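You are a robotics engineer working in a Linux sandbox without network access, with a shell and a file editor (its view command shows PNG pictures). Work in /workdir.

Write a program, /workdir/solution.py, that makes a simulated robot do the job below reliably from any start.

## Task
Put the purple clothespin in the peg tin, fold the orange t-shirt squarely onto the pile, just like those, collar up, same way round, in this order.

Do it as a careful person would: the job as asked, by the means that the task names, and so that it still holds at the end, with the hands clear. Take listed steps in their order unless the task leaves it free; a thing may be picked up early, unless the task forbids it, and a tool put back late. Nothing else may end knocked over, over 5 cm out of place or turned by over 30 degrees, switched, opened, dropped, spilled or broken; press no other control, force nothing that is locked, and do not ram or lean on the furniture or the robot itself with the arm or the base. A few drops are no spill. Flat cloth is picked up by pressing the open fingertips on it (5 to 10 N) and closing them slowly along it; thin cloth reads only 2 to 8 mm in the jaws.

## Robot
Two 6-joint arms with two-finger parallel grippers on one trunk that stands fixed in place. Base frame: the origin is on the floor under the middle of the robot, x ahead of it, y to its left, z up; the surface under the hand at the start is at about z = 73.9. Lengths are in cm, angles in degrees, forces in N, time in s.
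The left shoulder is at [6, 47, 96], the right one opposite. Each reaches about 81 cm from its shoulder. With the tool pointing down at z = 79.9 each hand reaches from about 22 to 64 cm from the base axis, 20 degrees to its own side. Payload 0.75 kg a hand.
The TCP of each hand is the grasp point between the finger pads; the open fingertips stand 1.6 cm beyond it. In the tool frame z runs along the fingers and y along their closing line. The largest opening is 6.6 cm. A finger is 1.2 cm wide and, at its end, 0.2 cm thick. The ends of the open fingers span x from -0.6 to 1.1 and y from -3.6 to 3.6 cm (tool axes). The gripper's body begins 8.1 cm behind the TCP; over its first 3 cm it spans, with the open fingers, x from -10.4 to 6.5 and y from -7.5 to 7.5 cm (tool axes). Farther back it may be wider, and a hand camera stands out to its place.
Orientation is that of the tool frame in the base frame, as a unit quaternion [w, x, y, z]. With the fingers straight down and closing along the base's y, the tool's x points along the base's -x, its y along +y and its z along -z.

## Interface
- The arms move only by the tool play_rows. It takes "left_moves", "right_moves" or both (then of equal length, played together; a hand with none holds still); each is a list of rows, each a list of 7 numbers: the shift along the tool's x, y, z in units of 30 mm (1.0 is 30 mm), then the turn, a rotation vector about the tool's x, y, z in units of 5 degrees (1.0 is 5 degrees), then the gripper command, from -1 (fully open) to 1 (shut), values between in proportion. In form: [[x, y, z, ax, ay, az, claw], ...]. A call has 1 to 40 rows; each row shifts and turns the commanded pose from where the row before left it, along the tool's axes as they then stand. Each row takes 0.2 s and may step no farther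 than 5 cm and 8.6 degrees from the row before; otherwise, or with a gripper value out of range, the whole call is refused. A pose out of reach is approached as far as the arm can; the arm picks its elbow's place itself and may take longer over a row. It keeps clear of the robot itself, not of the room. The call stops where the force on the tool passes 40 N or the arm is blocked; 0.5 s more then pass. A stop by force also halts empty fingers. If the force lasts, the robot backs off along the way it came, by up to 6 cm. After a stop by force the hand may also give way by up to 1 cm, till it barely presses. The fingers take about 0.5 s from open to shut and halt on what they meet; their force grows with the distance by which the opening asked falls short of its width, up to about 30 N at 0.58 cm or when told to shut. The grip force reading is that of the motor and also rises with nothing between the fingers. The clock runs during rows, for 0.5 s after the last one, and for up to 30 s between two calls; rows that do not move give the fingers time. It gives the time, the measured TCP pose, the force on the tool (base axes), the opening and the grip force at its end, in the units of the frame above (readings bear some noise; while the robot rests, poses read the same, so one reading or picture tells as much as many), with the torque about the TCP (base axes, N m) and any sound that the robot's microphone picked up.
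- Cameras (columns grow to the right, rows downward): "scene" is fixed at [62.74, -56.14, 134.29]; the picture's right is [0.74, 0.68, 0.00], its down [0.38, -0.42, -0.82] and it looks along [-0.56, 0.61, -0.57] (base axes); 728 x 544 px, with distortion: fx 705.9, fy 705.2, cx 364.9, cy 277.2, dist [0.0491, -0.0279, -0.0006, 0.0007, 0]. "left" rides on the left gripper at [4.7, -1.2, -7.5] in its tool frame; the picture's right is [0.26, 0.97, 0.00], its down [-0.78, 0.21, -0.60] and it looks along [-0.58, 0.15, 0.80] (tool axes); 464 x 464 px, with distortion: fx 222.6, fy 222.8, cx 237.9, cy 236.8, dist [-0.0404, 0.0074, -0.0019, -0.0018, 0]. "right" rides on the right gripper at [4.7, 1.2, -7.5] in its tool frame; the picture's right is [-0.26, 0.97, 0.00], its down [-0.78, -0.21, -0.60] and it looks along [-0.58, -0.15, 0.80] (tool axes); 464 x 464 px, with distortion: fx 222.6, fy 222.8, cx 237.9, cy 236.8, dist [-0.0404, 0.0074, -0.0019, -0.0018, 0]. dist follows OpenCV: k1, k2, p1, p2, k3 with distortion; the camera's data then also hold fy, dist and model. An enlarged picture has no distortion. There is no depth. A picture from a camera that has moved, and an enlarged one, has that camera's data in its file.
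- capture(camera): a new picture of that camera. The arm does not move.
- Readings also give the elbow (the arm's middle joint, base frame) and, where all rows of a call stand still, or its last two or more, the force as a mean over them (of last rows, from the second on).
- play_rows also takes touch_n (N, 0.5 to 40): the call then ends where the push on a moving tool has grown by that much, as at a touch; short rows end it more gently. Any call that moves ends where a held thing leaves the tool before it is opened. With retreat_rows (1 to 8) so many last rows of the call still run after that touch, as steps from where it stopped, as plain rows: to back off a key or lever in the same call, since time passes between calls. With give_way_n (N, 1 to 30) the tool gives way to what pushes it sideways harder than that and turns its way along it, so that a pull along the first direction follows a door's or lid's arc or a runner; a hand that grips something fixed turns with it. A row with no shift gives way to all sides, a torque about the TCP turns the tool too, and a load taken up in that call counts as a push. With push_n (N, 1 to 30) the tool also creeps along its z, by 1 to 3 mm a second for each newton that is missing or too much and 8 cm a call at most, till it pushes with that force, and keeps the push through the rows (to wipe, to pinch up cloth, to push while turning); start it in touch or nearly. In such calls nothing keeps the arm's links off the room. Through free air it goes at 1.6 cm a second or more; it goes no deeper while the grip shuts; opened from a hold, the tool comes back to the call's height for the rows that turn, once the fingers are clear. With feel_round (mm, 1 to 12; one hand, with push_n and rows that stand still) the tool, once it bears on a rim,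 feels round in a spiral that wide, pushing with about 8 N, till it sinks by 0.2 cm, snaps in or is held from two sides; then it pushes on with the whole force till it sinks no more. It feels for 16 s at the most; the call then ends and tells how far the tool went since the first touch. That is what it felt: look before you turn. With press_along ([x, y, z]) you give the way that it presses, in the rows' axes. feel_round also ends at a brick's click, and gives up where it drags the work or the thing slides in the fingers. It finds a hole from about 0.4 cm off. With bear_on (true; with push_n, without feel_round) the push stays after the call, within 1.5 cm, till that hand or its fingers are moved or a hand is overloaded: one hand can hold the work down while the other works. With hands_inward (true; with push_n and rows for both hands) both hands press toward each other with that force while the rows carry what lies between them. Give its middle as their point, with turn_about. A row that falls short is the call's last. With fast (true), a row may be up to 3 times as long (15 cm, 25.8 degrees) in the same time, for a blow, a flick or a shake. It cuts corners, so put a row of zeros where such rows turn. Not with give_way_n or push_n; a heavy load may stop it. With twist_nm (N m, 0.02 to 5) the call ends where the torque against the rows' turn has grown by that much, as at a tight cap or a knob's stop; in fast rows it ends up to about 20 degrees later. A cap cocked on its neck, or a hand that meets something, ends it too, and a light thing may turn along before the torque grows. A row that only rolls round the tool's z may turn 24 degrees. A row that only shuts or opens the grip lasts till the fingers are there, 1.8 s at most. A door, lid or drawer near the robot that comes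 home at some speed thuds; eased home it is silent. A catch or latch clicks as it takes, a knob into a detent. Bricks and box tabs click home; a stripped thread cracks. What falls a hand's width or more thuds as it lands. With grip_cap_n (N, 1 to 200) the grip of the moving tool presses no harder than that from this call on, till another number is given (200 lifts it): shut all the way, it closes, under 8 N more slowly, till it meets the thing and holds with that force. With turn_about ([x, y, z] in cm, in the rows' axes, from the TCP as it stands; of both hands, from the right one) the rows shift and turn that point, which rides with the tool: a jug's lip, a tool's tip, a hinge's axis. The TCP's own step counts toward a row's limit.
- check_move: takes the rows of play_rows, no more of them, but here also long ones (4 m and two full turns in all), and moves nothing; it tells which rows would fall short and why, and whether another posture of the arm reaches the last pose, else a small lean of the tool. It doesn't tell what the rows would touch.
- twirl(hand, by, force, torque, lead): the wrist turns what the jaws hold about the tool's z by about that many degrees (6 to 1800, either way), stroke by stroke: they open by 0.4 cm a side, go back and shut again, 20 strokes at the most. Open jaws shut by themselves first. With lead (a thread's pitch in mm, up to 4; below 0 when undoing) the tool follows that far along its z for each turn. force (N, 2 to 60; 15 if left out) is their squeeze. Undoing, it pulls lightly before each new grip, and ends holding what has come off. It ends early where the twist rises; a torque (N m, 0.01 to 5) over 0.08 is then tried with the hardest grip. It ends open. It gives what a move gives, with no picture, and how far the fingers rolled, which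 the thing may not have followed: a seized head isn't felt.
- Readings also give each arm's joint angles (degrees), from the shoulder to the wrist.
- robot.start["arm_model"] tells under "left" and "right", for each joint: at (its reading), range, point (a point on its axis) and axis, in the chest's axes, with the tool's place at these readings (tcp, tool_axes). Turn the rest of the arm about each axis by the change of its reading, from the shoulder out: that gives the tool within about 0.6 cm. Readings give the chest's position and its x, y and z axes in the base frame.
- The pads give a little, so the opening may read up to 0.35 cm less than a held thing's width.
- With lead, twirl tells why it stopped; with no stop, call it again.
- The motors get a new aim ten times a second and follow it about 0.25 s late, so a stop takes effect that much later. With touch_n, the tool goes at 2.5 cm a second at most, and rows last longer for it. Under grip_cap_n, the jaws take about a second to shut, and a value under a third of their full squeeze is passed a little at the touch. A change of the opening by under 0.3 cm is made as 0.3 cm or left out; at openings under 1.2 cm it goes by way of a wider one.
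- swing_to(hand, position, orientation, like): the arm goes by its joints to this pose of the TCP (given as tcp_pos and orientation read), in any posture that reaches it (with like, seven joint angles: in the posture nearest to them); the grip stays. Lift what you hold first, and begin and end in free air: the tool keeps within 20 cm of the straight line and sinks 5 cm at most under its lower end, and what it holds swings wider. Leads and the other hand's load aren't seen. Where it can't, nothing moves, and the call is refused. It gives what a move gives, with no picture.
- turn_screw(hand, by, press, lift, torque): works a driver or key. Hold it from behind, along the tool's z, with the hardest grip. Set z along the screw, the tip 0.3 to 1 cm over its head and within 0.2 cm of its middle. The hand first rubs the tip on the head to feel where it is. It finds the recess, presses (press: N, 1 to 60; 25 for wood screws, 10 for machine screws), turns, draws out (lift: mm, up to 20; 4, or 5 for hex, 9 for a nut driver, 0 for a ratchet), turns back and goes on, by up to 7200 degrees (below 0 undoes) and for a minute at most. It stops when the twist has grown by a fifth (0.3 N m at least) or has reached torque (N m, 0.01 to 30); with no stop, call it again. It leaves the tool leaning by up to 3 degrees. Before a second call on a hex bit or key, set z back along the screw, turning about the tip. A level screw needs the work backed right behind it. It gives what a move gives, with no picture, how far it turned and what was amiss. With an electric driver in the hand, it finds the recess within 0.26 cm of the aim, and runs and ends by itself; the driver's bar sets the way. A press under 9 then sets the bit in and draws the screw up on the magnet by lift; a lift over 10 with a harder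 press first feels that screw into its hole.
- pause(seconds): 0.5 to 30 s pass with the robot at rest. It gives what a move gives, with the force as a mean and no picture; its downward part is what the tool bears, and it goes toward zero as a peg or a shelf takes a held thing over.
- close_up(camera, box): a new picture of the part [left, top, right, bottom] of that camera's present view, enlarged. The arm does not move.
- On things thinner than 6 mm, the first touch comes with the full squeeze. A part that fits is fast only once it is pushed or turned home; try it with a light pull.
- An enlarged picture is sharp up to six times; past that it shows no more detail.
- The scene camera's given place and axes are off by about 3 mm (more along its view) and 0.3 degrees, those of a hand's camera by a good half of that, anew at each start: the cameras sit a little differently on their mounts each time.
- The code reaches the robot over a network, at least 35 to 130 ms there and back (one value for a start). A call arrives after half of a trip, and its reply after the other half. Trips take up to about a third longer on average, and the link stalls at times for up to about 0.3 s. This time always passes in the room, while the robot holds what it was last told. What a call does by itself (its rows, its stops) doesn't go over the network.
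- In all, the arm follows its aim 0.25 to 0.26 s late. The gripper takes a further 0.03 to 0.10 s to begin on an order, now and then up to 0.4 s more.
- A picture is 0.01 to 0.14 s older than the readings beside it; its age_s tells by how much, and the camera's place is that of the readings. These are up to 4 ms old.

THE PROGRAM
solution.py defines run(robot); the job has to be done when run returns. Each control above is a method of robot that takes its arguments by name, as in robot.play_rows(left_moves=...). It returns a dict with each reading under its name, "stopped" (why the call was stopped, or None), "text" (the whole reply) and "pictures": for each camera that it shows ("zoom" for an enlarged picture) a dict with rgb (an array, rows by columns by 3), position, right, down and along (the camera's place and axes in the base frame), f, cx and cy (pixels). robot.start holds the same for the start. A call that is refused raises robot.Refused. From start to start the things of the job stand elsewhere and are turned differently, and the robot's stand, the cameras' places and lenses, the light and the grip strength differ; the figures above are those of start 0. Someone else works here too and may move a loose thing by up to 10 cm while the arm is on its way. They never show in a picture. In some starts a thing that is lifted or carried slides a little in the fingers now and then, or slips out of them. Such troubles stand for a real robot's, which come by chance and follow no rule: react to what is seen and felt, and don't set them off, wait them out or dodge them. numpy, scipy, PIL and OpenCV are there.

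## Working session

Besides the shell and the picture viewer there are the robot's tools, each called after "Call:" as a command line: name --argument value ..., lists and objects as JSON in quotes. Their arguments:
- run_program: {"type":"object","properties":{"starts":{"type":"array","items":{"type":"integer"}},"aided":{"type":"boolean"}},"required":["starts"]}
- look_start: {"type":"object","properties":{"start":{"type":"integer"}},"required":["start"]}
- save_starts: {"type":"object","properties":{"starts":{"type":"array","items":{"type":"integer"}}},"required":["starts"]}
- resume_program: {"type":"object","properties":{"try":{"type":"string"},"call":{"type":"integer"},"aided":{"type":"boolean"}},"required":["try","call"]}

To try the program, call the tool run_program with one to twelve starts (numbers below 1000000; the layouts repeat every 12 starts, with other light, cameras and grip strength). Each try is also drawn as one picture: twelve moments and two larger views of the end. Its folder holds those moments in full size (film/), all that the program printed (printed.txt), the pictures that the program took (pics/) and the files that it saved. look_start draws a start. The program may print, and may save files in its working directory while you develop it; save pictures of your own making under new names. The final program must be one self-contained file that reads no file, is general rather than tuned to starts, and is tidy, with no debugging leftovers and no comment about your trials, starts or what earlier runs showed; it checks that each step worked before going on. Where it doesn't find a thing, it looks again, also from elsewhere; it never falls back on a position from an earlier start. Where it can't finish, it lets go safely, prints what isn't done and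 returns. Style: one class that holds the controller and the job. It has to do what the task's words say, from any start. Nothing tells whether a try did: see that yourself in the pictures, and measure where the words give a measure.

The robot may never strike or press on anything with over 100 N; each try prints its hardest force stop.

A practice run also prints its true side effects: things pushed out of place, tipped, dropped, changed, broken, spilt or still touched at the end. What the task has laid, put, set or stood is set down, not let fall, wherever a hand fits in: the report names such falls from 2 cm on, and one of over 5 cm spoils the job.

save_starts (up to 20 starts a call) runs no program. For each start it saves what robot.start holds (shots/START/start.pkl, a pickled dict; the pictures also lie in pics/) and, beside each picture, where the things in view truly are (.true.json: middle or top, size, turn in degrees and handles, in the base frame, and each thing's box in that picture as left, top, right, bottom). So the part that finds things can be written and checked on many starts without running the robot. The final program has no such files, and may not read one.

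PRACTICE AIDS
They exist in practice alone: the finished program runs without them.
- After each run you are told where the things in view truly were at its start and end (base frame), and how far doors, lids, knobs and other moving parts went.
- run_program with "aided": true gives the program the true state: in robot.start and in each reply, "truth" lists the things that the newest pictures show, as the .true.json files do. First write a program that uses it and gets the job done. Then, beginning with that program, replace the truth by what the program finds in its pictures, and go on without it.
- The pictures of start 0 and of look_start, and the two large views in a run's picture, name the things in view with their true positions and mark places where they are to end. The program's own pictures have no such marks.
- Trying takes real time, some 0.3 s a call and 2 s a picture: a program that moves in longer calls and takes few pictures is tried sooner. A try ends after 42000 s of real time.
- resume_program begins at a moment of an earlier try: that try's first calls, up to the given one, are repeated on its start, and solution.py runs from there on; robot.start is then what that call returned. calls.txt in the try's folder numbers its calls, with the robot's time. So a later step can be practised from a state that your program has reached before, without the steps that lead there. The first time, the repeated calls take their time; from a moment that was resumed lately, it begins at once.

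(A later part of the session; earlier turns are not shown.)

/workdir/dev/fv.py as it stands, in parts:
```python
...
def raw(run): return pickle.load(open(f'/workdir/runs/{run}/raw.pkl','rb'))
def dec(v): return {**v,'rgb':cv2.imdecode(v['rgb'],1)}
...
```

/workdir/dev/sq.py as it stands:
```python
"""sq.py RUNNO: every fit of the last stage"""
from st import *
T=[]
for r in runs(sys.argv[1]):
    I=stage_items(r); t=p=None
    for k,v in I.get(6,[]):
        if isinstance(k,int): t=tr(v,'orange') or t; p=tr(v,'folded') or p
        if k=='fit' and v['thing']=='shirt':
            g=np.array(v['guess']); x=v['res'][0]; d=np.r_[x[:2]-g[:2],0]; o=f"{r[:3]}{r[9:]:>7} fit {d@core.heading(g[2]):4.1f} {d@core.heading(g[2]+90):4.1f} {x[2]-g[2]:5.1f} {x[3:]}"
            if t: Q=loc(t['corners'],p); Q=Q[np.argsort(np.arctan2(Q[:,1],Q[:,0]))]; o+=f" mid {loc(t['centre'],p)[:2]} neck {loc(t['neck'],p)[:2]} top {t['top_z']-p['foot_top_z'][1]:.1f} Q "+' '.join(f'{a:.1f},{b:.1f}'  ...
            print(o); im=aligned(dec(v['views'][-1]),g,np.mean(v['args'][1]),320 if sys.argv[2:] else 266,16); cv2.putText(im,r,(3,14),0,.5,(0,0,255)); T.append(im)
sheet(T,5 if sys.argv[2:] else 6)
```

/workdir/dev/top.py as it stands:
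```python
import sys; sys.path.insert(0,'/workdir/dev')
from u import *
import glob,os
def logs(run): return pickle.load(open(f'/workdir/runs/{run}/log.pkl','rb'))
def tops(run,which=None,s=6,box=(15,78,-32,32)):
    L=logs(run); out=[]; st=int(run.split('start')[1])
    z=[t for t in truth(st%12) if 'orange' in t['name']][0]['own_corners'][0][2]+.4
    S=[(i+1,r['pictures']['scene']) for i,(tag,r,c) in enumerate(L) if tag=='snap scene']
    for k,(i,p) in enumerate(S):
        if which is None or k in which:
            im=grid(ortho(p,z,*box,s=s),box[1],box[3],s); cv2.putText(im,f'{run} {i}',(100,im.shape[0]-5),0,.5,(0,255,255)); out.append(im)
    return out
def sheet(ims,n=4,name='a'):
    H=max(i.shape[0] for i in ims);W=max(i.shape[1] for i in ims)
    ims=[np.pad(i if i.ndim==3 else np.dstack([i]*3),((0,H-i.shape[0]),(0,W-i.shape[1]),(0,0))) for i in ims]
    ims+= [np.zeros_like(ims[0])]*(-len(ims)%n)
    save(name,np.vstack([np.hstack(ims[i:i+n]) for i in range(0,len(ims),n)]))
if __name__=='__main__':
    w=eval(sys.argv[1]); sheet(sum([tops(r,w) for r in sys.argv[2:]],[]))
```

Call:
run_program --starts '[2400,2401,2402,2403,2404,2405,2406,2407,2408,2409,2410,2411]' --aided false

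```text
start 2400: the program ran to its end; ended at 296 s after 230 calls; force stops 0; side effects: none; picture: runs/045_start2400/film.png
truly, at the start (base frame, cm): purple clothespin middle [25.2, 35.2, 73.8], turned -132.0 degrees; peg tin top [24.5, -24.8, 73.8], turned -178.0 degrees; orange t-shirt middle [44.4, 4.2, 73.6], its own corners (two of the hem, then the upper outer ends) [[22.8, -14.5, 73.5], [19.8, 18.6, 73.6], [53.5, 30.3, 73.6], [58.1, -19.9, 73.7]], the middle of its top edge [64.6, 6.0, 73.5], 100% lying open; clothespin jaw middle [24.6, 35.6, 73.8], turned to -0.0 degrees (shut 0.0, open 14.0); peg tin middle [24.5, -24.8, 75.4], turned -88.0 degrees; mending carton middle [56.0, 63.4, 79.4], turned -90.0 degrees
truly, at the end (base frame, cm): purple clothespin middle [24.2, -25.2, 74.0], turned 175.0 degrees; peg tin top [24.5, -24.8, 73.8], turned -178.0 degrees; orange t-shirt middle [45.0, -40.8, 78.6], its own corners (two of the hem, then the upper outer ends) [[51.8, -38.1, 78.4], [52.4, -40.7, 78.3], [49.1, -35.4, 78.6], [51.8, -44.6, 78.9]], the middle of its top edge [56.2, -37.2, 77.7], 28% lying open; folded child t-shirt middle [48.1, -40.1, 76.5], turned -72.0 degrees; folded child t-shirt middle [47.9, -39.2, 74.4], turned -75.0 degrees; clothespin jaw middle [24.1, -25.2, 74.8], turned to -0.0 degrees (shut 0.0, open 14.0); peg tin middle [24.5, -24.8, 75.4], turned -88.0 degrees; rag carton middle [66.4, -64.2, 79.4], turned -80.0 degrees
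truly, parts that move: clothespin jaw turns from 0 (shut) to 14 (open) degrees: -0 at the start, -0 to -0 on the way, -0 at the end
Stopped because the t-shirt does not lie square on the pile. Not done: making it smooth and square there

start 2401: the program ran to its end; ended at 269 s after 207 calls; force stops 0; side effects: none; picture: runs/045_start2401/film.png
truly, at the start (base frame, cm): purple clothespin middle [29.1, 24.8, 74.2], turned 60.0 degrees; peg tin top [26.7, -49.7, 74.1], turned -179.0 degrees; orange t-shirt middle [46.8, -11.1, 73.9], its own corners (two of the hem, then the upper outer ends) [[22.4, -25.9, 73.9], [24.9, 7.3, 73.9], [60.1, 13.3, 74.0], [56.4, -37.1, 74.0]], the middle of its top edge [67.0, -12.6, 73.8], 100% lying open; folded child t-shirt middle [50.0, -51.2, 76.8], turned -111.0 degrees; folded child t-shirt middle [49.9, -50.8, 74.7], turned -113.0 degrees; peg tin middle [26.7, -49.7, 75.7], turned -89.0 degrees; clothespin jaw middle [29.9, 24.5, 74.2], turned to -0.0 degrees (shut 0.0, open 14.0)
truly, at the end (base frame, cm): purple clothespin middle [27.1, -49.5, 74.6], turned -179.0 degrees; peg tin top [26.7, -49.7, 74.1], turned -179.0 degrees; orange t-shirt middle [49.2, -51.0, 79.1], its own corners (two of the hem, then the upper outer ends) [[55.5, -50.7, 78.7], [54.0, -56.3, 78.8], [53.6, -47.5, 78.7], [54.6, -57.7, 79.9]], the middle of its top edge [60.3, -54.4, 78.0], 28% lying open; folded child t-shirt middle [50.0, -51.2, 76.8], turned -111.0 degrees; folded child t-shirt middle [49.9, -50.8, 74.7], turned -113.0 degrees; peg tin middle [26.7, -49.7, 75.7], turned -89.0 degrees; clothespin jaw middle [27.0, -48.7, 74.6], turned to -0.0 degrees (shut 0.0, open 14.0); rag carton middle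 [59.8, -83.2, 79.7], turned -89.0 degrees; mending carton middle [69.3, 44.4, 79.7], turned -99.0 degrees
truly, parts that move: clothespin jaw turns from 0 (shut) to 14 (open) degrees: -0 at the start, -0 to -0 on the way, -0 at the end

start 2402: the program ran to its end; ended at 260 s after 202 calls; force stops 0; side effects: none; picture: runs/045_start2402/film.png
truly, at the start (base frame, cm): purple clothespin middle [38.0, 25.7, 75.1], turned -161.0 degrees; peg tin top [33.8, -42.2, 75.1], turned 170.0 degrees; orange t-shirt middle [47.2, -10.3, 74.9], its own corners (two of the hem, then the upper outer ends) [[22.8, -25.1, 74.8], [25.5, 8.1, 74.9], [60.6, 13.9, 75.0], [56.6, -36.4, 74.9]], the middle of its top edge [67.4, -12.0, 74.8], 100% lying open; peg tin middle [33.8, -42.2, 76.7], turned -100.0 degrees; folded child t-shirt middle [55.9, -51.4, 77.8], turned -122.0 degrees; folded child t-shirt middle [55.8, -50.5, 75.6], turned -125.0 degrees; clothespin jaw middle [37.7, 26.4, 75.1], turned to -0.0 degrees (shut 0.0, open 14.0)
truly, at the end (base frame, cm): orange t-shirt middle [55.2, -51.1, 80.1], its own corners (two of the hem, then the upper outer ends) [[62.8, -52.1, 79.6], [59.2, -56.7, 80.0], [56.6, -51.2, 79.9], [57.5, -57.5, 80.7]], the middle of its top edge [64.3, -56.5, 79.0], 28% lying open; folded child t-shirt middle [55.9, -51.4, 77.8], turned -122.0 degrees; folded child t-shirt middle [55.8, -50.5, 75.6], turned -125.0 degrees; peg tin middle [33.8, -42.2, 76.7], turned -100.0 degrees; rag carton middle [60.1, -81.5, 80.6], turned -90.0 degrees; mending carton middle [71.9, 45.9, 80.6], turned -100.0 degrees
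truly, parts that move: clothespin jaw turns from 0 (shut) to 14 (open) degrees: -0 at the start, -0 to -0 on the way, -0 at the end

start 2403: the program ran to its end; ended at 309 s after 228 calls; force stops 0; side effects: none; picture: runs/045_start2403/film.png
truly, at the start (base frame, cm): purple clothespin middle [31.1, 38.0, 75.2], turned 16.0 degrees; peg tin top [30.7, -22.7, 75.2], turned 176.0 degrees; orange t-shirt middle [48.1, 8.2, 75.0], its own corners (two of the hem, then the upper outer ends) [[25.9, -9.7, 74.9], [24.0, 23.5, 75.0], [58.1, 34.1, 75.0], [61.0, -16.3, 75.0]], the middle of its top edge [68.3, 9.4, 74.9], 100% lying open; clothespin jaw middle [31.4, 37.2, 75.2], turned to -0.0 degrees (shut 0.0, open 14.0); peg tin middle [30.7, -22.7, 76.7], turned -94.0 degrees
truly, at the end (base frame, cm): purple clothespin middle [30.3, -22.4, 75.6], turned 0.0 degrees; peg tin top [30.7, -22.7, 75.2], turned 176.0 degrees; orange t-shirt middle [53.0, -37.3, 80.1], its own corners (two of the hem, then the upper outer ends) [[59.8, -32.3, 80.3], [60.8, -39.2, 80.2], [56.1, -33.6, 79.6], [59.2, -42.0, 81.0]], the middle of its top edge [64.0, -35.1, 79.1], 27% lying open; folded child t-shirt middle [56.1, -36.2, 77.9], turned -74.0 degrees; folded child t-shirt middle [56.0, -35.3, 75.7], turned -76.0 degrees; rag carton middle [70.5, -61.6, 80.7], turned -82.0 degrees; peg tin middle [30.7, -22.7, 76.7], turned -94.0 degrees; clothespin jaw middle [30.4, -23.2, 75.6], turned to -0.0 degrees (shut 0.0, open 14.0)
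truly, parts that move: clothespin jaw turns from 0 (shut) to 14 (open) degrees: -0 at the start, -0 to -0 on the way, -0 at the end
Stopped because the t-shirt does not lie square on the pile. Not done: making it smooth and square there

start 2404: the program ran to its end; ended at 318 s after 233 calls; force stops 0; side effects: none; picture: runs/045_start2404/film.png
truly, at the start (base frame, cm): purple clothespin middle [37.2, 35.0, 73.8], turned -107.0 degrees; peg tin top [27.3, -31.2, 73.8], turned -174.0 degrees; orange t-shirt middle [44.5, -4.2, 73.6], its own corners (two of the hem, then the upper outer ends) [[21.8, -21.6, 73.5], [20.8, 11.7, 73.6], [55.1, 21.4, 73.6], [56.7, -29.0, 73.6]], the middle of its top edge [64.7, -3.5, 73.5], 100% lying open; peg tin middle [27.3, -31.2, 75.4], turned -84.0 degrees; clothespin jaw middle [36.4, 35.2, 73.8], turned to -0.0 degrees (shut 0.0, open 14.0); folded child t-shirt middle [49.1, -44.4, 76.5], turned -74.0 degrees; folded child t-shirt middle [48.9, -43.5, 74.3], turned -77.0 degrees
truly, at the end (base frame, cm): purple clothespin middle [27.1, -31.3, 74.2], turned -4.0 degrees; peg tin top [27.2, -31.2, 73.8], turned -174.0 degrees; orange t-shirt middle [45.3, -45.5, 78.5], its own corners (two of the hem, then the upper outer ends) [[51.6, -39.3, 78.6], [52.9, -47.3, 78.4], [47.8, -41.3, 78.4], [51.4, -48.3, 79.1]], the middle of its top edge [57.0, -43.5, 77.7], 29% lying open; folded child t-shirt middle [49.1, -44.4, 76.5], turned -74.0 degrees; folded child t-shirt middle [48.9, -43.5, 74.3], turned -77.0 degrees; clothespin jaw middle [27.2, -32.1, 74.2], turned to -0.0 degrees (shut 0.0, open 14.0); peg tin middle [27.2, -31.2, 75.4], turned -84.0 degrees; mending carton middle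 [62.5, 55.8, 79.3], turned -93.0 degrees; rag carton middle [66.6, -72.2, 79.3], turned -83.0 degrees
truly, parts that move: clothespin jaw turns from 0 (shut) to 14 (open) degrees: -0 at the start, -0 to -0 on the way, -0 at the end
Stopped because the t-shirt does not lie square on the pile. Not done: making it smooth and square there

start 2405: the program ran to its end; ended at 330 s after 249 calls; force stops 0; side effects: none; picture: runs/045_start2405/film.png
truly, at the start (base frame, cm): purple clothespin middle [26.3, 36.7, 74.0], turned -52.0 degrees; peg tin top [33.4, -22.3, 74.0], turned -174.0 degrees; orange t-shirt middle [49.7, 8.4, 73.8], its own corners (two of the hem, then the upper outer ends) [[28.3, -10.5, 73.7], [25.0, 22.7, 73.8], [58.6, 34.6, 73.8], [63.6, -15.6, 73.8]], the middle of its top edge [69.8, 10.4, 73.7], 100% lying open; clothespin jaw middle [25.8, 36.1, 74.0], turned to -0.0 degrees (shut 0.0, open 14.0); peg tin middle [33.4, -22.3, 75.6], turned -84.0 degrees; mending carton middle [63.7, 68.8, 79.6], turned -90.0 degrees
truly, at the end (base frame, cm): purple clothespin middle [33.1, -22.2, 74.4], turned 0.0 degrees; orange t-shirt middle [53.4, -28.1, 78.9], its own corners (two of the hem, then the upper outer ends) [[60.9, -25.8, 78.8], [60.1, -29.5, 78.6], [58.2, -24.0, 78.6], [59.9, -31.8, 79.4]], the middle of its top edge [64.9, -28.0, 78.4], 27% lying open; folded child t-shirt middle [56.6, -28.3, 76.7], turned -86.0 degrees; folded child t-shirt middle [56.4, -28.1, 74.6], turned -89.0 degrees; peg tin middle [33.4, -22.3, 75.6], turned -84.0 degrees; clothespin jaw middle [33.2, -23.0, 74.4], turned to -0.0 degrees (shut 0.0, open 14.0); rag carton middle [76.1, -58.6, 79.6], turned -79.0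 degrees
truly, parts that move: clothespin jaw turns from 0 (shut) to 14 (open) degrees: -0 at the start, -0 to 2.4 on the way, -0 at the end
Stopped because the t-shirt does not lie square on the pile. Not done: making it smooth and square there

start 2406: the program ran to its end; ended at 259 s after 204 calls; force stops 0; side effects: none; picture: runs/045_start2406/film.png
truly, at the start (base frame, cm): purple clothespin middle [44.2, 34.0, 75.2], turned -143.0 degrees; peg tin top [24.6, -33.2, 75.1], turned 168.0 degrees; orange t-shirt middle [45.9, 3.0, 74.9], its own corners (two of the hem, then the upper outer ends) [[23.6, -14.9, 74.9], [21.8, 18.4, 74.9], [56.0, 28.8, 75.0], [58.7, -21.6, 75.0]], the middle of its top edge [66.1, 4.1, 74.9], 100% lying open; peg tin middle [24.6, -33.2, 76.7], turned -102.0 degrees; clothespin jaw middle [43.6, 34.6, 75.2], turned to -0.0 degrees (shut 0.0, open 14.0)
truly, at the end (base frame, cm): purple clothespin middle [24.2, -33.0, 75.6], turned -176.0 degrees; peg tin top [24.6, -33.2, 75.1], turned 168.0 degrees; orange t-shirt middle [53.3, -41.4, 80.2], its own corners (two of the hem, then the upper outer ends) [[59.4, -37.6, 79.5], [59.5, -39.7, 79.7], [56.3, -35.8, 79.8], [60.6, -43.8, 81.2]], the middle of its top edge [63.8, -37.0, 79.2], 27% lying open; folded child t-shirt middle [53.0, -40.2, 77.8], turned -66.0 degrees; folded child t-shirt middle [52.7, -40.0, 75.7], turned -68.0 degrees; rag carton middle [62.4, -66.3, 80.7], turned -84.0 degrees; peg tin middle [24.6, -33.2, 76.7], turned -102.0 degrees; clothespin jaw middle [24.0, -32.2, 75.6], turned to -0.0 degrees (shut 0.0, open 14.0); mending carton middle [61.0, 61.7, 80.7], turned -94.0 degrees
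truly, parts that move: clothespin jaw turns from 0 (shut) to 14 (open) degrees: -0 at the start, -0 to -0 on the way, -0 at the end

start 2407: the program ran to its end; ended at 268 s after 202 calls; force stops 0; side effects: none; picture: runs/045_start2407/film.png
truly, at the start (base frame, cm): purple clothespin middle [34.4, 32.3, 75.3], turned 114.0 degrees; peg tin top [26.0, -37.4, 75.2], turned 167.0 degrees; orange t-shirt middle [43.0, 0.4, 75.0], its own corners (two of the hem, then the upper outer ends) [[19.7, -16.0, 75.0], [20.1, 17.3, 75.0], [54.8, 25.5, 75.1], [54.2, -25.0, 75.1]], the middle of its top edge [63.3, 0.2, 74.9], 100% lying open; clothespin jaw middle [35.1, 32.8, 75.3], turned to -0.0 degrees (shut 0.0, open 14.0); peg tin middle [26.0, -37.4, 76.8], turned -103.0 degrees; folded child t-shirt middle [48.7, -42.5, 77.9], turned -93.0 degrees; folded child t-shirt middle [48.5, -42.4, 75.8], turned -95.0 degrees
truly, at the end (base frame, cm): purple clothespin middle [25.9, -36.9, 75.7], turned -176.0 degrees; orange t-shirt middle [48.0, -43.0, 80.3], its own corners (two of the hem, then the upper outer ends) [[55.5, -41.9, 79.9], [53.4, -44.6, 80.1], [51.6, -40.4, 79.8], [52.7, -49.4, 81.0]], the middle of its top edge [59.2, -43.3, 79.2], 25% lying open; folded child t-shirt middle [48.7, -42.5, 77.9], turned -93.0 degrees; folded child t-shirt middle [48.5, -42.4, 75.8], turned -95.0 degrees; peg tin middle [26.0, -37.4, 76.8], turned -103.0 degrees; clothespin jaw middle [25.8, -36.1, 75.7], turned to -0.0 degrees (shut 0.0, open 14.0); rag carton middle [63.3, -71.3, 80.8], turned -85.0 degrees; mending carton middle [63.0, 56.7, 80.8], turned -95.0 degrees
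truly, parts that move: clothespin jaw turns from 0 (shut) to 14 (open) degrees: -0 at the start, -0 to -0 on the way, -0 at the end

start 2408: the program ran to its end; ended at 277 s after 202 calls; force stops 0; side effects: none; picture: runs/045_start2408/film.png
truly, at the start (base frame, cm): purple clothespin middle [28.4, 46.8, 73.8], turned -62.0 degrees; peg tin top [30.3, -25.0, 73.8], turned 168.0 degrees; orange t-shirt middle [50.4, 11.2, 73.6], its own corners (two of the hem, then the upper outer ends) [[29.0, -7.8, 73.5], [25.6, 25.3, 73.6], [59.2, 37.4, 73.6], [64.3, -12.8, 73.7]], the middle of its top edge [70.5, 13.2, 73.5], 100% lying open; clothespin jaw middle [27.7, 46.4, 73.8], turned to -0.0 degrees (shut 0.0, open 14.0); peg tin middle [30.3, -25.0, 75.4], turned -102.0 degrees; folded child t-shirt middle [55.0, -36.7, 76.5], turned -98.0 degrees; folded child t-shirt middle [54.9, -36.9, 74.3], turned -100.0 degrees
truly, at the end (base frame, cm): purple clothespin middle [30.0, -24.3, 74.2], turned 2.0 degrees; peg tin top [30.3, -25.0, 73.8], turned 168.0 degrees; orange t-shirt middle [54.0, -35.9, 78.8], its own corners (two of the hem, then the upper outer ends) [[61.8, -32.6, 78.5], [59.9, -36.9, 78.4], [55.0, -35.7, 78.0], [58.2, -41.7, 79.4]], the middle of its top edge [65.3, -36.2, 77.7], 27% lying open; folded child t-shirt middle [55.0, -36.7, 76.5], turned -98.0 degrees; folded child t-shirt middle [54.9, -36.9, 74.3], turned -100.0 degrees; peg tin middle [30.3, -25.0, 75.4], turned -102.0 degrees; clothespin jaw middle [30.1, -25.1, 74.2], turned to -0.0 degrees (shut 0.0, open 14.0); rag carton middle [66.6, -62.3, 79.3], turned -84.0 degrees
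truly, parts that move: clothespin jaw turns from 0 (shut) to 14 (open) degrees: -0 at the start, -0 to 2.4 on the way, -0 at the end

start 2409: the program ran to its end; ended at 252 s after 193 calls; force stops 0; side effects: none; picture: runs/045_start2409/film.png
truly, at the start (base frame, cm): purple clothespin middle [38.7, 24.7, 74.1], turned -160.0 degrees; peg tin top [31.1, -35.1, 74.0], turned -177.0 degrees; orange t-shirt middle [43.0, -3.7, 73.8], its own corners (two of the hem, then the upper outer ends) [[21.6, -22.5, 73.8], [18.4, 10.6, 73.8], [52.0, 22.5, 73.9], [56.9, -27.7, 73.9]], the middle of its top edge [63.2, -1.8, 73.8], 100% lying open; peg tin middle [31.1, -35.1, 75.6], turned -87.0 degrees; clothespin jaw middle [38.3, 25.4, 74.1], turned to -0.0 degrees (shut 0.0, open 14.0); folded child t-shirt middle [54.0, -44.1, 76.7], turned -100.0 degrees; folded child t-shirt middle [53.8, -43.8, 74.6], turned -103.0 degrees
truly, at the end (base frame, cm): purple clothespin middle [31.3, -34.9, 74.5], turned 176.0 degrees; peg tin top [31.1, -35.1, 74.0], turned -177.0 degrees; orange t-shirt middle [53.1, -44.2, 79.1], its own corners (two of the hem, then the upper outer ends) [[60.0, -45.1, 78.7], [58.9, -48.7, 78.6], [58.5, -42.4, 78.7], [58.1, -47.9, 79.0]], the middle of its top edge [63.9, -48.0, 77.9], 29% lying open; folded child t-shirt middle [54.0, -44.1, 76.7], turned -100.0 degrees; folded child t-shirt middle [53.8, -43.8, 74.6], turned -103.0 degrees; peg tin middle [31.1, -35.1, 75.6], turned -87.0 degrees; clothespin jaw middle [31.3, -34.1, 74.5], turned to -0.0 degrees (shut 0.0, open 14.0); mending carton middle [55.5, 57.1, 79.6], turned -89.0 degrees; rag carton middle [69.4, -70.1, 79.6], turned -79.0 degrees
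truly, parts that move: clothespin jaw turns from 0 (shut) to 14 (open) degrees: -0 at the start, -0 to -0 on the way, -0 at the end

start 2410: the program ran to its end; ended at 318 s after 257 calls; force stops 0; side effects: none; picture: runs/045_start2410/film.png
truly, at the start (base frame, cm): purple clothespin middle [29.5, 20.2, 74.6], turned 17.0 degrees; peg tin top [32.9, -38.8, 74.5], turned -163.0 degrees; orange t-shirt middle [49.9, 0.9, 74.3], its own corners (two of the hem, then the upper outer ends) [[26.9, -15.9, 74.3], [26.6, 17.4, 74.3], [61.2, 26.2, 74.4], [61.6, -24.3, 74.4]], the middle of its top edge [70.2, 1.0, 74.3], 100% lying open; clothespin jaw middle [29.8, 19.5, 74.6], turned to -0.0 degrees (shut 0.0, open 14.0); peg tin middle [32.9, -38.8, 76.1], turned -73.0 degrees; folded child t-shirt middle [57.8, -42.6, 77.2], turned -80.0 degrees; folded child t-shirt middle [57.8, -41.7, 75.1], turned -83.0 degrees
truly, at the end (base frame, cm): purple clothespin middle [33.0, -37.3, 75.0], turned 9.0 degrees; peg tin top [32.9, -38.8, 74.5], turned -163.0 degrees; orange t-shirt middle [55.0, -43.6, 79.5], its own corners (two of the hem, then the upper outer ends) [[62.3, -40.7, 79.2], [61.8, -46.1, 79.5], [60.7, -38.0, 79.4], [60.2, -49.6, 80.6]], the middle of its top edge [66.9, -41.9, 78.8], 27% lying open; folded child t-shirt middle [57.8, -42.6, 77.2], turned -80.0 degrees; folded child t-shirt middle [57.8, -41.7, 75.1], turned -83.0 degrees; peg tin middle [32.9, -38.8, 76.1], turned -73.0 degrees; clothespin jaw middle [33.3, -38.1, 75.0], turned to -0.0 degrees (shut 0.0, open 14.0); rag carton middle [68.8, -70.0, 80.1], turned -84.0 degrees; mending carton middle [67.9, 58.0, 80.1], turned -95.0 degrees
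truly, parts that move: clothespin jaw turns from 0 (shut) to 14 (open) degrees: -0 at the start, -0 to 0.1 on the way, -0 at the end
Stopped because the t-shirt does not lie square on the pile. Not done: making it smooth and square there

start 2411: the program ran to its end; ended at 325 s after 303 calls; force stops 0; side effects: none; picture: runs/045_start2411/film.png
truly, at the start (base frame, cm): purple clothespin middle [52.8, 24.0, 73.8], turned 88.0 degrees; peg tin top [33.3, -41.8, 73.7], turned 179.0 degrees; orange t-shirt middle [50.6, -12.0, 73.5], its own corners (two of the hem, then the upper outer ends) [[26.6, -27.5, 73.5], [28.3, 5.8, 73.5], [63.4, 12.6, 73.6], [60.7, -37.8, 73.6]], the middle of its top edge [70.8, -13.1, 73.5], 100% lying open; clothespin jaw middle [53.6, 24.1, 73.8], turned to -0.0 degrees (shut 0.0, open 14.0); peg tin middle [33.3, -41.8, 75.3], turned -91.0 degrees
truly, at the end (base frame, cm): purple clothespin middle [32.6, -41.9, 74.2], turned -178.0 degrees; peg tin top [33.3, -41.8, 73.7], turned 179.0 degrees; orange t-shirt middle [41.4, -4.3, 74.6], its own corners (two of the hem, then the upper outer ends) [[33.4, -4.9, 74.8], [35.0, -3.5, 74.9], [41.1, -3.5, 75.4], [38.5, 1.7, 75.1]], the middle of its top edge [29.8, -2.9, 73.5], 27% lying open; clothespin jaw middle [32.5, -41.1, 74.2], turned to -0.0 degrees (shut 0.0, open 14.0); peg tin middle [33.3, -41.8, 75.3], turned -91.0 degrees
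truly, parts that move: clothespin jaw turns from 0 (shut) to 14 (open) degrees: -0 at the start, -0 to -0 on the way, -0 at the end
Stopped because the folded t-shirt could not be turned round. Not done: turning it the pile's way round; laying it on the pile; making it smooth and square there
```

```bash
cd /workdir/dev && python3 sq.py 045; cat lg.sh; grep -n STAGE ../runs/045_start2400/log.txt ../runs/045_start2411/log.txt | cut -c1-150
```

```text
045   2400 fit  0.8  1.0 -10.0 [19.4 17.1]
045   2400 fit -1.3  0.2  -0.7 [20.8 17.1]
045   2400 fit -2.4  0.3  -1.3 [20.5 17.4]
045   2401 fit -0.4 -0.2   2.7 [20.  17.6]
045   2402 fit -0.2 -0.2   1.8 [19.9 18. ]
045   2403 fit  0.6 -0.2   4.9 [19.8 17.7]
045   2403 fit -1.4  0.1  -2.1 [20.7 17.4]
045   2403 fit -2.7  0.1  -3.7 [20.4 17.6]
045   2404 fit  1.1  1.0 -14.2 [19.2 18.1]
045   2404 fit -1.4 -0.2  -0.8 [21.  18.1]
045   2404 fit -2.9 -0.2  -2.5 [20.4 18.2]
045   2405 fit -0.7 -0.3   6.1 [19.9 17.8]
045   2405 fit -1.8  0.4  -0.4 [20.2 17.5]
045   2405 fit -2.7  0.2  -0.6 [20.  17.9]
045   2406 fit  0.3 -0.7  -1.6 [19.7 16.7]
045   2407 fit -0.2 -0.4   0.7 [20.1 16.7]
045   2408 fit -0.5  0.7   4.1 [20.4 17.9]
045   2409 fit -0.3 -0.1  -2.6 [19.7 18.2]
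045   2410 fit -0.3 -1.5   4.5 [19.8 16.8]
045   2410 fit -1.1 -0.3  -5.3 [20.5 16.4]
045   2410 fit -2.3 -0.3  -5.0 [20.2 16.4]
#!/bin/bash
# lg.sh RUN FROMSTAGE TOSTAGE [T]
awk -v a=$2 -v b=$3 '/^STAGE/{s=$2} s>=a&&s<=b' /workdir/runs/$1/log.txt | grep -v " t=$" | { if [ -z "$4" ]; then grep -v "^TRUE"; else sed 's/ Q \[.*//'; fi; } | sed 's/\[ /[/g; s/\. / /g; s/\.\]/]/g; s/-0 /0 /g; s/<[a-z_]*//' | cut -c1-230
../runs/045_start2400/log.txt:1:STAGE 0 put_peg_away call 0 table 73.9 squint w=0
../runs/045_start2400/log.txt:67:STAGE 1 fold_first_side call 63 table 73.24 squint w=306
../runs/045_start2400/log.txt:124:STAGE 2 fold_second_side call 110 table 73.24 squint [-1.3 -2. 2.1] [ 2.1 -2.8 -3.2] w=784
../runs/045_start2400/log.txt:153:STAGE 3 fold_in_half call 133 table 73.24 squint [-1.3 -2. 2.1] [ 2.1 -2.8 -3.2] w=1055
../runs/045_start2400/log.txt:183:STAGE 4 turn_packet call 155 table 73.24 squint [-1.3 -2. 2.1] [ 2.1 -2.8 -3.2] w=1406
../runs/045_start2400/log.txt:207:STAGE 5 stack_packet call 174 table 73.24 squint [-1.3 -2. 2.1] [ 2.1 -2.8 -3.2] w=1770
../runs/045_start2400/log.txt:223:STAGE 6 square_up call 188 table 73.24 squint [-1.3 -2. 2.1] [ 2.1 -2.8 -3.2] w=2184
../runs/045_start2411/log.txt:1:STAGE 0 put_peg_away call 0 table 73.9 squint w=0
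../runs/045_start2411/log.txt:68:STAGE 1 fold_first_side call 64 table 73.58 squint w=282
../runs/045_start2411/log.txt:129:STAGE 2 fold_second_side call 115 table 73.58 squint [ 1.7 -0.8 -2. ] [-1. -1.6 1.9] w=733
../runs/045_start2411/log.txt:156:STAGE 3 fold_in_half call 136 table 73.58 squint [ 1.7 -0.8 -2. ] [-1. -1.6 1.9] w=1110
../runs/045_start2411/log.txt:187:STAGE 4 turn_packet call 159 table 73.58 squint [ 1.7 -0.8 -2. ] [-1. -1.6 1.9] w=1468
```

View /workdir/pics/a.png

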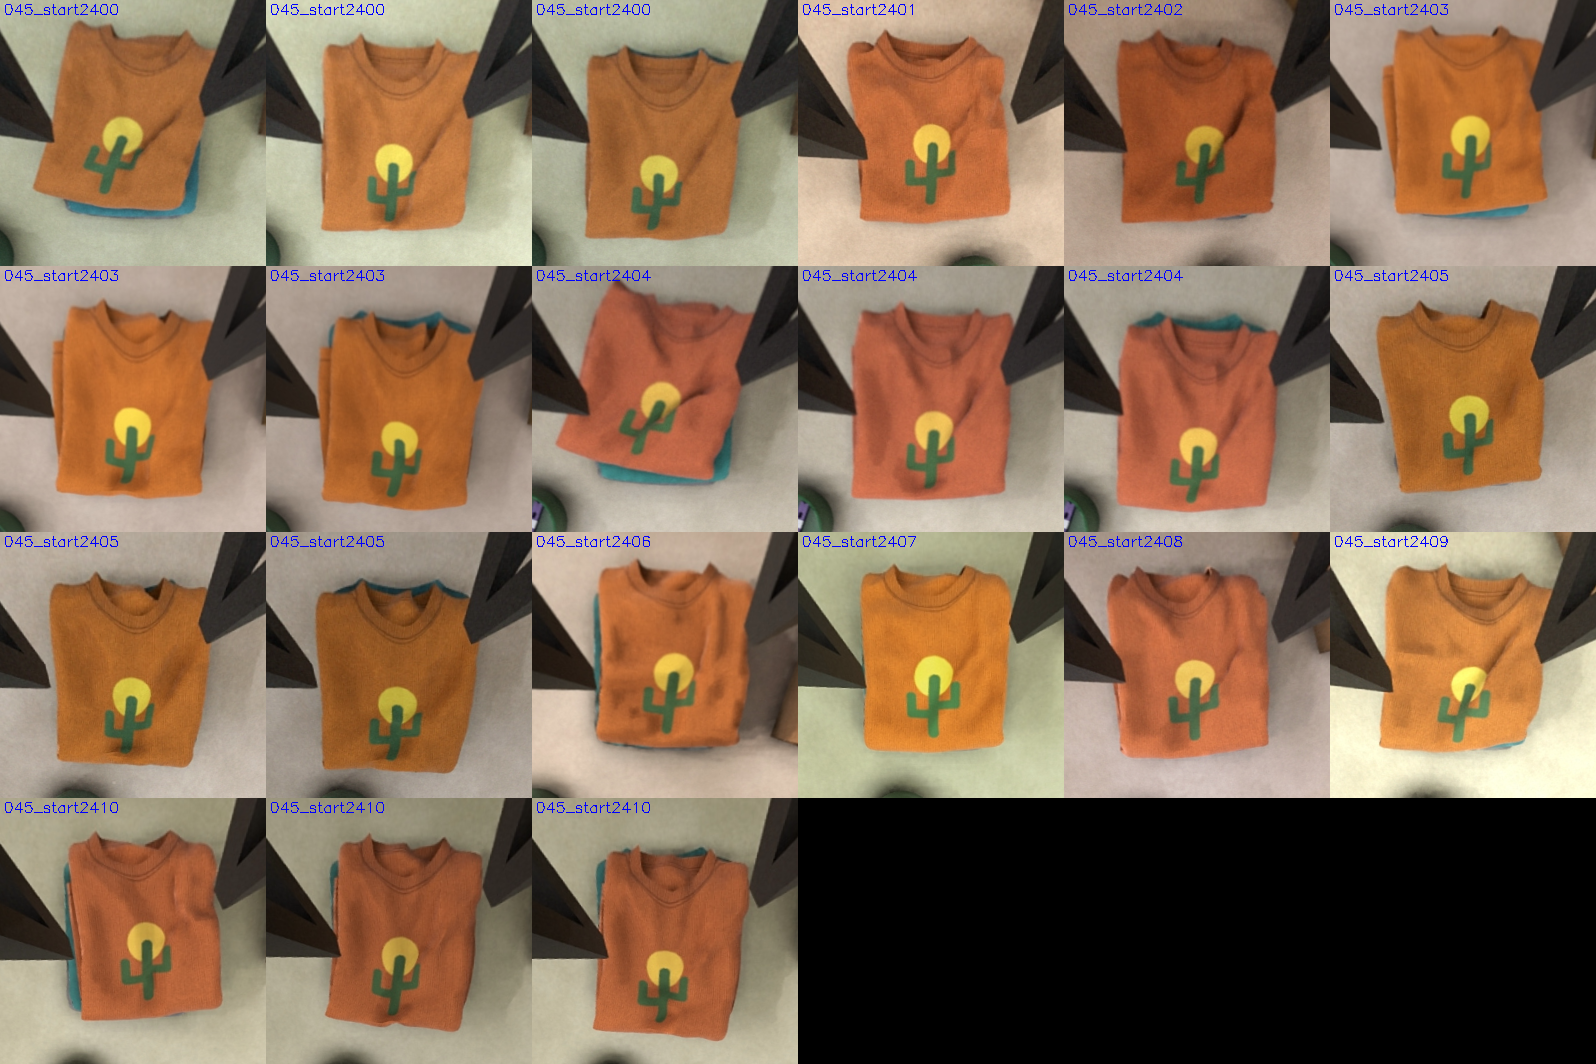

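```bash
cd /workdir/dev && ./lg.sh 045_start2411 4 4 | head -64 | cut -c1-170; cat st.py | head -40
```

```text
STAGE 4 turn_packet call 159 table 73.58 squint [1.7 -0.8 -2 ] [-1 -1.6 1.9] w=1468
160 look_down t=182.1 | r [50 -55.7 97.3] d=[-0.5 -0.1 -0.3] l=12 F=[-4 0 -2] g=6.57/0
162 look_down t=183.5 | r [50.7 -55.7 86.6] d=[0.1 0 0 ] l=11 F=[1 0 1] g=6.57/0
FIT pile [53.5 -55.4 2.8 20.8 18.2] cov 0.99 out 0.00 guess [53.6 -55.6 3.5]
164 pinch t=186.4 | l [47.7 -5.6 76.1] d=[-0.2 0 0.1] l=27 F=[-4 5 1] g=6.01/0
LM [0.8 1.7]
166 pinch t=187.2 | l [47.8 -6 74.9] d=[-0.6 -0.3 0.5] l=27 F=[-3 4 3] g=4.59/0
167 settle t=187.9 | l [48.1 -6 74.9] d=[-0.9 -0.6 0.4] l=27 F=[-4 4 3] g=4.62/1
168 settle t=188.7 | l [48.4 -5.7 74.9] d=[-0.8 -0.6 0.5] l=27 F=[-5 4 1] g=4.62/0
169 press t=190.2 | l [48.6 -5.9 74.8] d=[-0.6 -0.8 0.1] l=28 F=[-5 5 6] g=4.59/0
LM [-0.6 -0.2]
171 pinch t=191.1 | l [47.9 -5.5 74.9] d=[0 0.1 -1.5] l=27 F=[4 -5 -1] g=4.59/0
172 press t=192.6 | l [48 -5.8 75 ] d=[0.2 -0.2 -0.5] l=28 F=[0 1 1] g=4.59/0
173 press t=193.7 | l [48.1 -5.9 74.8] d=[0.3 -0.3 0.5] l=28 F=[0 3 5] g=4.59/0
LM [-0.4 0.5]
175 pinch t=194.6 | l [47.5 -5.6 74.9] d=[0.1 0 -1.5] l=27 F=[4 -5 0] g=4.59/0
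176 press t=196.1 | l [47.6 -5.8 74.9] d=[0.2 -0.2 -0.6] l=28 F=[-2 2 3] g=4.59/0
LM [-0.5 -0.7]
178 pinch t=198.5 | l [47.6 -6.2 74.2] d=[0.2 -0.6 -0.1] l=29 F=[-4 4 7] g=0.0/24
179 pinch t=199.9 | l [47.3 -6 75 ] d=[-0.3 0.2 -1.6] l=26 F=[-2 2 0] g=0.0/23
180 pinch t=201.2 | l [45.8 -5.8 78.6] d=[-0.3 -0.3 0.8] l=28 F=[1 -1 1] g=6.01/0
LM [0.7 -0.2]
182 pinch t=202.5 | l [46 -5.8 75.8] d=[-0.8 -0.3 -0.5] l=27 F=[-4 3 1] g=5.12/0
183 settle t=203.3 | l [46.9 -5.5 76 ] d=[-0.7 -0.3 -0.3] l=27 F=[-4 3 1] g=5.12/0
184 press t=204.9 | l [47 -5.7 74.9] d=[-0.6 -0.4 -1.4] l=28 F=[-4 4 4] g=5.12/0
185 press t=206.0 | l [47.1 -5.8 74.9] d=[-0.5 -0.5 0.6] l=28 F=[-5 5 6] g=5.12/0
LM [-0.3 -0.2]
187 pinch t=208.0 | l [47.3 -6 74.2] d=[-0.3 -0.7 -0.1] l=28 F=[-5 6 8] g=0.0/22
188 pinch t=209.4 | l [46.8 -5.5 74.3] d=[-0.5 0.5 -2.3] l=26 F=[1 0 -1] g=0.0/22
189 pinch t=210.7 | l [45.6 -6.2 80 ] d=[-0.3 -0.8 2.1] l=28 F=[0 0 1] g=5.94/0
LM [0.9 -0.2]
191 pinch t=212.0 | l [46 -6.1 75.9] d=[-0.9 -0.6 -0.5] l=27 F=[-3 4 1] g=5.54/0
192 settle t=212.8 | l [46.9 -5.4 75.9] d=[-0.8 -0.5 -0.5] l=27 F=[-2 2 0] g=5.54/0
193 press t=214.3 | l [47.1 -5.6 75.1] d=[-0.6 -0.7 -1.3] l=28 F=[-4 4 5] g=5.54/0
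LM [-0.6 -0.7]
195 pinch t=215.1 | l [45.9 -5.4 75.4] d=[-0.5 0 -1.2] l=27 F=[3 -4 -2] g=5.54/0
196 settle t=215.9 | l [45.8 -5.5 75.7] d=[-0.9 0 -0.3] l=27 F=[-2 2 0] g=5.54/0
197 settle t=216.6 | l [46.1 -5.8 76.3] d=[-1.1 -0.4 0.3] l=27 F=[-3 3 0] g=5.54/0
198 press t=218.2 | l [46.3 -5.9 75.2] d=[-1 -0.5 -0.9] l=27 F=[-3 3 3] g=5.54/0
199 press t=219.3 | l [46.4 -6 75 ] d=[-0.9 -0.6 0.4] l=28 F=[-4 5 5] g=5.54/0
LM [-0.3 -0.9]
201 pinch t=220.7 | l [46.3 -6 74.2] d=[-0.9 -0.6 -0.2] l=28 F=[-4 4 3] g=0.0/24
202 pinch t=222.1 | l [45.7 -6 75.4] d=[-0.6 0.1 -1.2] l=27 F=[4 -4 -1] g=0.0/23
203 let_go t=224.4 | l [46.6 -6.2 78.6] d=[-1.4 0 -1.5] l=26 F=[0 0 -2] g=2.51/0
204 rise t=225.2 | l [46.7 -6.2 82 ] d=[-1.3 0 -0.6] l=26 F=[0 0 -1] g=2.51/0
205 survey t=228.1 | l [36.3 18.5 99.5] d=[-0.7 -0.5 0.9] l=0 F=[2 -2 1] g=6.6/0 | r [36.8 -19 98.4] d=[-0.2 0 -0.2] l=0 F=[-1 -2 0] g=6.57/0
FIT shirt [41.1 -4.6 172.8 21 16.9] cov 1.00 out 0.00 guess [38.1 -4.3 172.9]
209 pinch t=231.3 | l [50 -6 76.7] d=[-0.8 -0.1 1 ] l=35 F=[-3 3 1] g=6.01/0
LM [0.4 -1.4]
211 pinch t=232.7 | l [50.5 -6.8 75.2] d=[-0.8 -0.8 1 ] l=36 F=[-5 6 6] g=4.59/0
212 settle t=233.4 | l [50.6 -6.7 75.2] d=[-1.4 -1.4 1 ] l=36 F=[-4 2 5] g=4.59/0
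213 settle t=234.2 | l [51.2 -6.2 75.2] d=[-1.4 -1.5 1 ] l=36 F=[-4 3 5] g=4.59/0
214 press t=235.7 | l [51.3 -6.2 75.2] d=[-1.3 -1.5 0.9] l=36 F=[-6 3 7] g=4.59/0
LM [-0.9 0.7]
216 pinch t=236.5 | l [50.2 -6 75.2] d=[-0.1 -0.1 -1.4] l=35 F=[4 -3 0] g=4.55/0
217 press t=238.1 | l [50.3 -6.3 75.2] d=[0 -0.4 -0.6] l=36 F=[-2 2 4] g=4.59/0
LM [-0.8 0.5]
219 pinch t=239.0 | l [49.1 -5.8 75.3] d=[-0.4 0 -1.5] l=34 F=[6 -5 -2] g=4.59/0
220 settle t=239.7 | l [49 -5.8 75.2] d=[-0.9 0 -0.7] l=34 F=[0 0 0] g=4.59/0
221 settle t=240.5 | l [49.3 -6.2 76.2] d=[-1 -0.4 0.4] l=35 F=[-3 3 0] g=4.59/0
222 press t=242.0 | l [49.4 -6.4 75.3] d=[-0.9 -0.6 -0.7] l=35 F=[-4 4 3] g=4.59/0
223 press t=243.2 | l [49.6 -6.5 75.2] d=[-0.7 -0.7 0.5] l=36 F=[-4 4 5] g=4.59/0
LM [-0.5 0.3]
225 pinch t=245.6 | l [49.7 -6.7 74.3] d=[-0.6 -0.9 -0.3] l=36 F=[-4 5 7] g=0.0/23
"""st.py RUNNO STAGES : last fit of each stage, + truth of sleeve/hem corners in the neck's frame"""
from ev import *
def stage_items(r):
    S=pickle.load(open(f'/workdir/runs/{r}/states.pkl','rb')); b={k:v[0] for k,v in S.items()}; out={}; n=0
    for k,v in raw(r):
        if isinstance(k,int): n=k
        out.setdefault(max(s for s in b if b[s]<n or s==min(b)),[]).append((k,v))
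    return out
if __name__=='__main__':
    T=[]; stages=list(map(int,sys.argv[2].split(',')))
    for r in runs(sys.argv[1]):
        I=stage_items(r); line=r[9:]
        for s in range(2,7):
            if s not in I: continue
            F=[v for k,v in I[s] if k=='fit']; R=[tr(v,'orange') for k,v in I[s] if isinstance(k,int) and tr(v,'orange')]
            if not F: continue
            x=F[-1]['res'][0]
            if s in stages: T.append(tile(F[-1],f'{r[9:]} s{s}',px=266 if len(stages)>1 else 400))
            if s==2: line+=f' yaw {x[2]:.0f} w {x[4:6]} {x[7:9]}'
            if s==3: line+=f' size {x[3:5]}'
            if R and s!=4:
                d=np.array(R[-1]['own_corners'])-R[-1]['neck']; L=np.c_[d@core.heading(x[2]),d@core.heading(x[2]+90)]
                line+=f' |{s} '+' '.join(f'{a:.0f},{b:.0f}' for a,b in L)
        print(line)
    sheet(T,6 if len(stages)>1 else 4)
```

```bash
cd /workdir/dev && cat fv.py | head -50; cat > pv.py <<'E'
"""pv.py RUN call,call,... : the pictures taken at those calls"""
from ev import *
W=dict((k,v) for k,v in raw(sys.argv[1]) if isinstance(k,int)); T=[]
for n in map(int,sys.argv[2].split(',')):
    im=cv2.resize(dec(W[n]['pic'])['rgb'],(400,400)); cv2.putText(im,str(n),(3,14),0,.5,(0,0,255)); T.append(im)
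sheet(T,4)
E
python3 pv.py 045_start2411 157,165,170,177,181,186,206,210; ./lg.sh 045_start2411 3 3 | tail -8 | cut -c1-200; for s in 00 01 02 03 04 05 06 07 08 09 10; do ./lg.sh 045_start24$s 4 4 | grep "pinch.*g=[01]" | tail -1; done
```

```text
"""fv.py RUN[:i,j..] ... : ortho mosaics of the fits"""
import sys; sys.path[:0]=['/workdir/dev','/workdir/src']
from u import *
from top import sheet
import core
def raw(run): return pickle.load(open(f'/workdir/runs/{run}/raw.pkl','rb'))
def dec(v): return {**v,'rgb':cv2.imdecode(v['rgb'],1)}
def tile(f,label='',half=None,px=400,cam=None):
    out=getattr(core,f['outline'])(f['res'][0]); c=(out.max(0)+out.min(0))/2
    half=half or max((out.max(0)-out.min(0))[:2])/2+6; s=px/2/half; z=np.mean(f['args'][1])
    box=(c[0]-half,c[0]+half,c[1]-half,c[1]+half)
    V=[dec(v) for v in f['views']]
    ims=[ortho(v,z,*box,s=s) for v in V]
    if len(ims)==3:
        if cam is not None: im=ims[cam]
        else:
            sc=[((i[...,0].astype(int)-i[...,2])>50).sum() for i in ims]; im=ims[int(np.argmax(sc))]
    else: im=ims[0]
    im=grid(im,box[1],box[3],s)
    P=np.c_[(box[3]-out[:,1])*s,(box[1]-out[:,0])*s].round().astype(np.int32)
    cv2.polylines(im,[P],True,(0,0,255),1); cv2.putText(im,label,(30,im.shape[0]-5),0,.45,(0,0,255))
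    return im
if __name__=='__main__':
    T=[]
    for a in sys.argv[1:]:
        run,_,w=a.partition(':'); F=[f for k,f in raw(run) if k=='fit' and f['thing']!='tin']
        for i in (map(int,w.split(',')) if w else range(len(F))): T.append(tile(F[i],f'{run} {i}'))
    sheet(T,4)
LM [1.6 -4 ]
LM [0.8 -4.2]
152 carry t=171.7 | l [29.2 3.5 77.3] d=[0.2 -0.5 1.5] l=37 F=[0 -1 2] g=0.2/30 | r [28.2 -10.1 76.6] d=[0.6 0.1 1.1] l=36 F=[0 1 2] g=0.33/30
153 settle t=172.6 | l [28.8 3.9 75.8] d=[0 -0.5 0 ] l=37 F=[0 -1 2] g=0.2/30 | r [27.6 -10.3 75.7] d=[0.6 0 0.2] l=36 F=[1 1 1] g=0.33/30
154 let_go t=175.0 | l [26.6 5.8 78.9] d=[0.1 -0.2 -0.8] l=37 F=[2 -2 -2] g=1.62/0 | r [24.8 -11.6 78.7] d=[0.4 -0.3 -0.7] l=36 F=[2 1 -3] g=1.65/0
155 rise t=175.8 | l [26.4 6 81.4] d=[-0.2 0 -1.2] l=36 F=[1 0 -2] g=1.62/0 | r [24.6 -11.8 81.8] d=[0.2 -0.5 -0.8] l=36 F=[1 0 -1] g=1.65/0
156 survey t=178.9 | l [36.2 18.9 98.2] d=[-0.8 -0.1 -0.4] l=1 F=[0 -1 -2] g=6.6/0 | r [36.7 -19.5 98.5] d=[-0.3 -0.5 -0.1] l=0 F=[-2 -2 -2] g=6.57/0
FIT shirt [38.1 -4.3 172.9 21.2 17 ] cov 0.99 out 0.00 guess [37.2 -4 174.1]
166 pinch t=188.4 | l [50.1 1.4 74.4] d=[-0.4 0.3 -1.8] l=14 F=[0 2 0] g=0.34/33
177 pinch t=208.9 | l [49.7 0.5 75.3] d=[-0.5 0 -1.5] l=14 F=[-1 1 0] g=0.32/33
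173 pinch t=200.1 | l [49.5 -0.8 76.3] d=[-0.2 0.3 -1.5] l=16 F=[-1 2 -1] g=0.32/33
166 pinch t=200.7 | l [49 5.3 75.3] d=[-0.4 0.9 -2 ] l=6 F=[2 0 -1] g=0.36/28
167 pinch t=207.0 | l [49.4 0.4 74.7] d=[-0.4 0.4 -1.9] l=14 F=[0 1 0] g=0.33/28
180 pinch t=219.2 | l [49.5 1.3 75.7] d=[0.2 -0.2 -0.4] l=11 F=[-5 4 1] g=0.31/33
175 pinch t=201.2 | l [48.1 0.3 76.7] d=[-0.2 -0.2 -0.8] l=12 F=[-3 3 0] g=0.86/8
174 pinch t=209.5 | l [48.6 -1.3 76.2] d=[-0.5 0.5 -2.1] l=16 F=[0 0 0] g=0.49/32
174 pinch t=218.4 | l [48.7 -3.5 77 ] d=[-0.2 -0.3 -0.3] l=20 F=[-4 5 0] g=0.25/27
165 pinch t=194.5 | l [47.9 2 74.9] d=[-0.3 0.4 -1.6] l=10 F=[-2 2 -1] g=0.32/33
191 pinch t=207.0 | l [49 -0.8 76.8] d=[0.3 -0.3 -0.5] l=15 F=[-4 5 1] g=0.29/33
```

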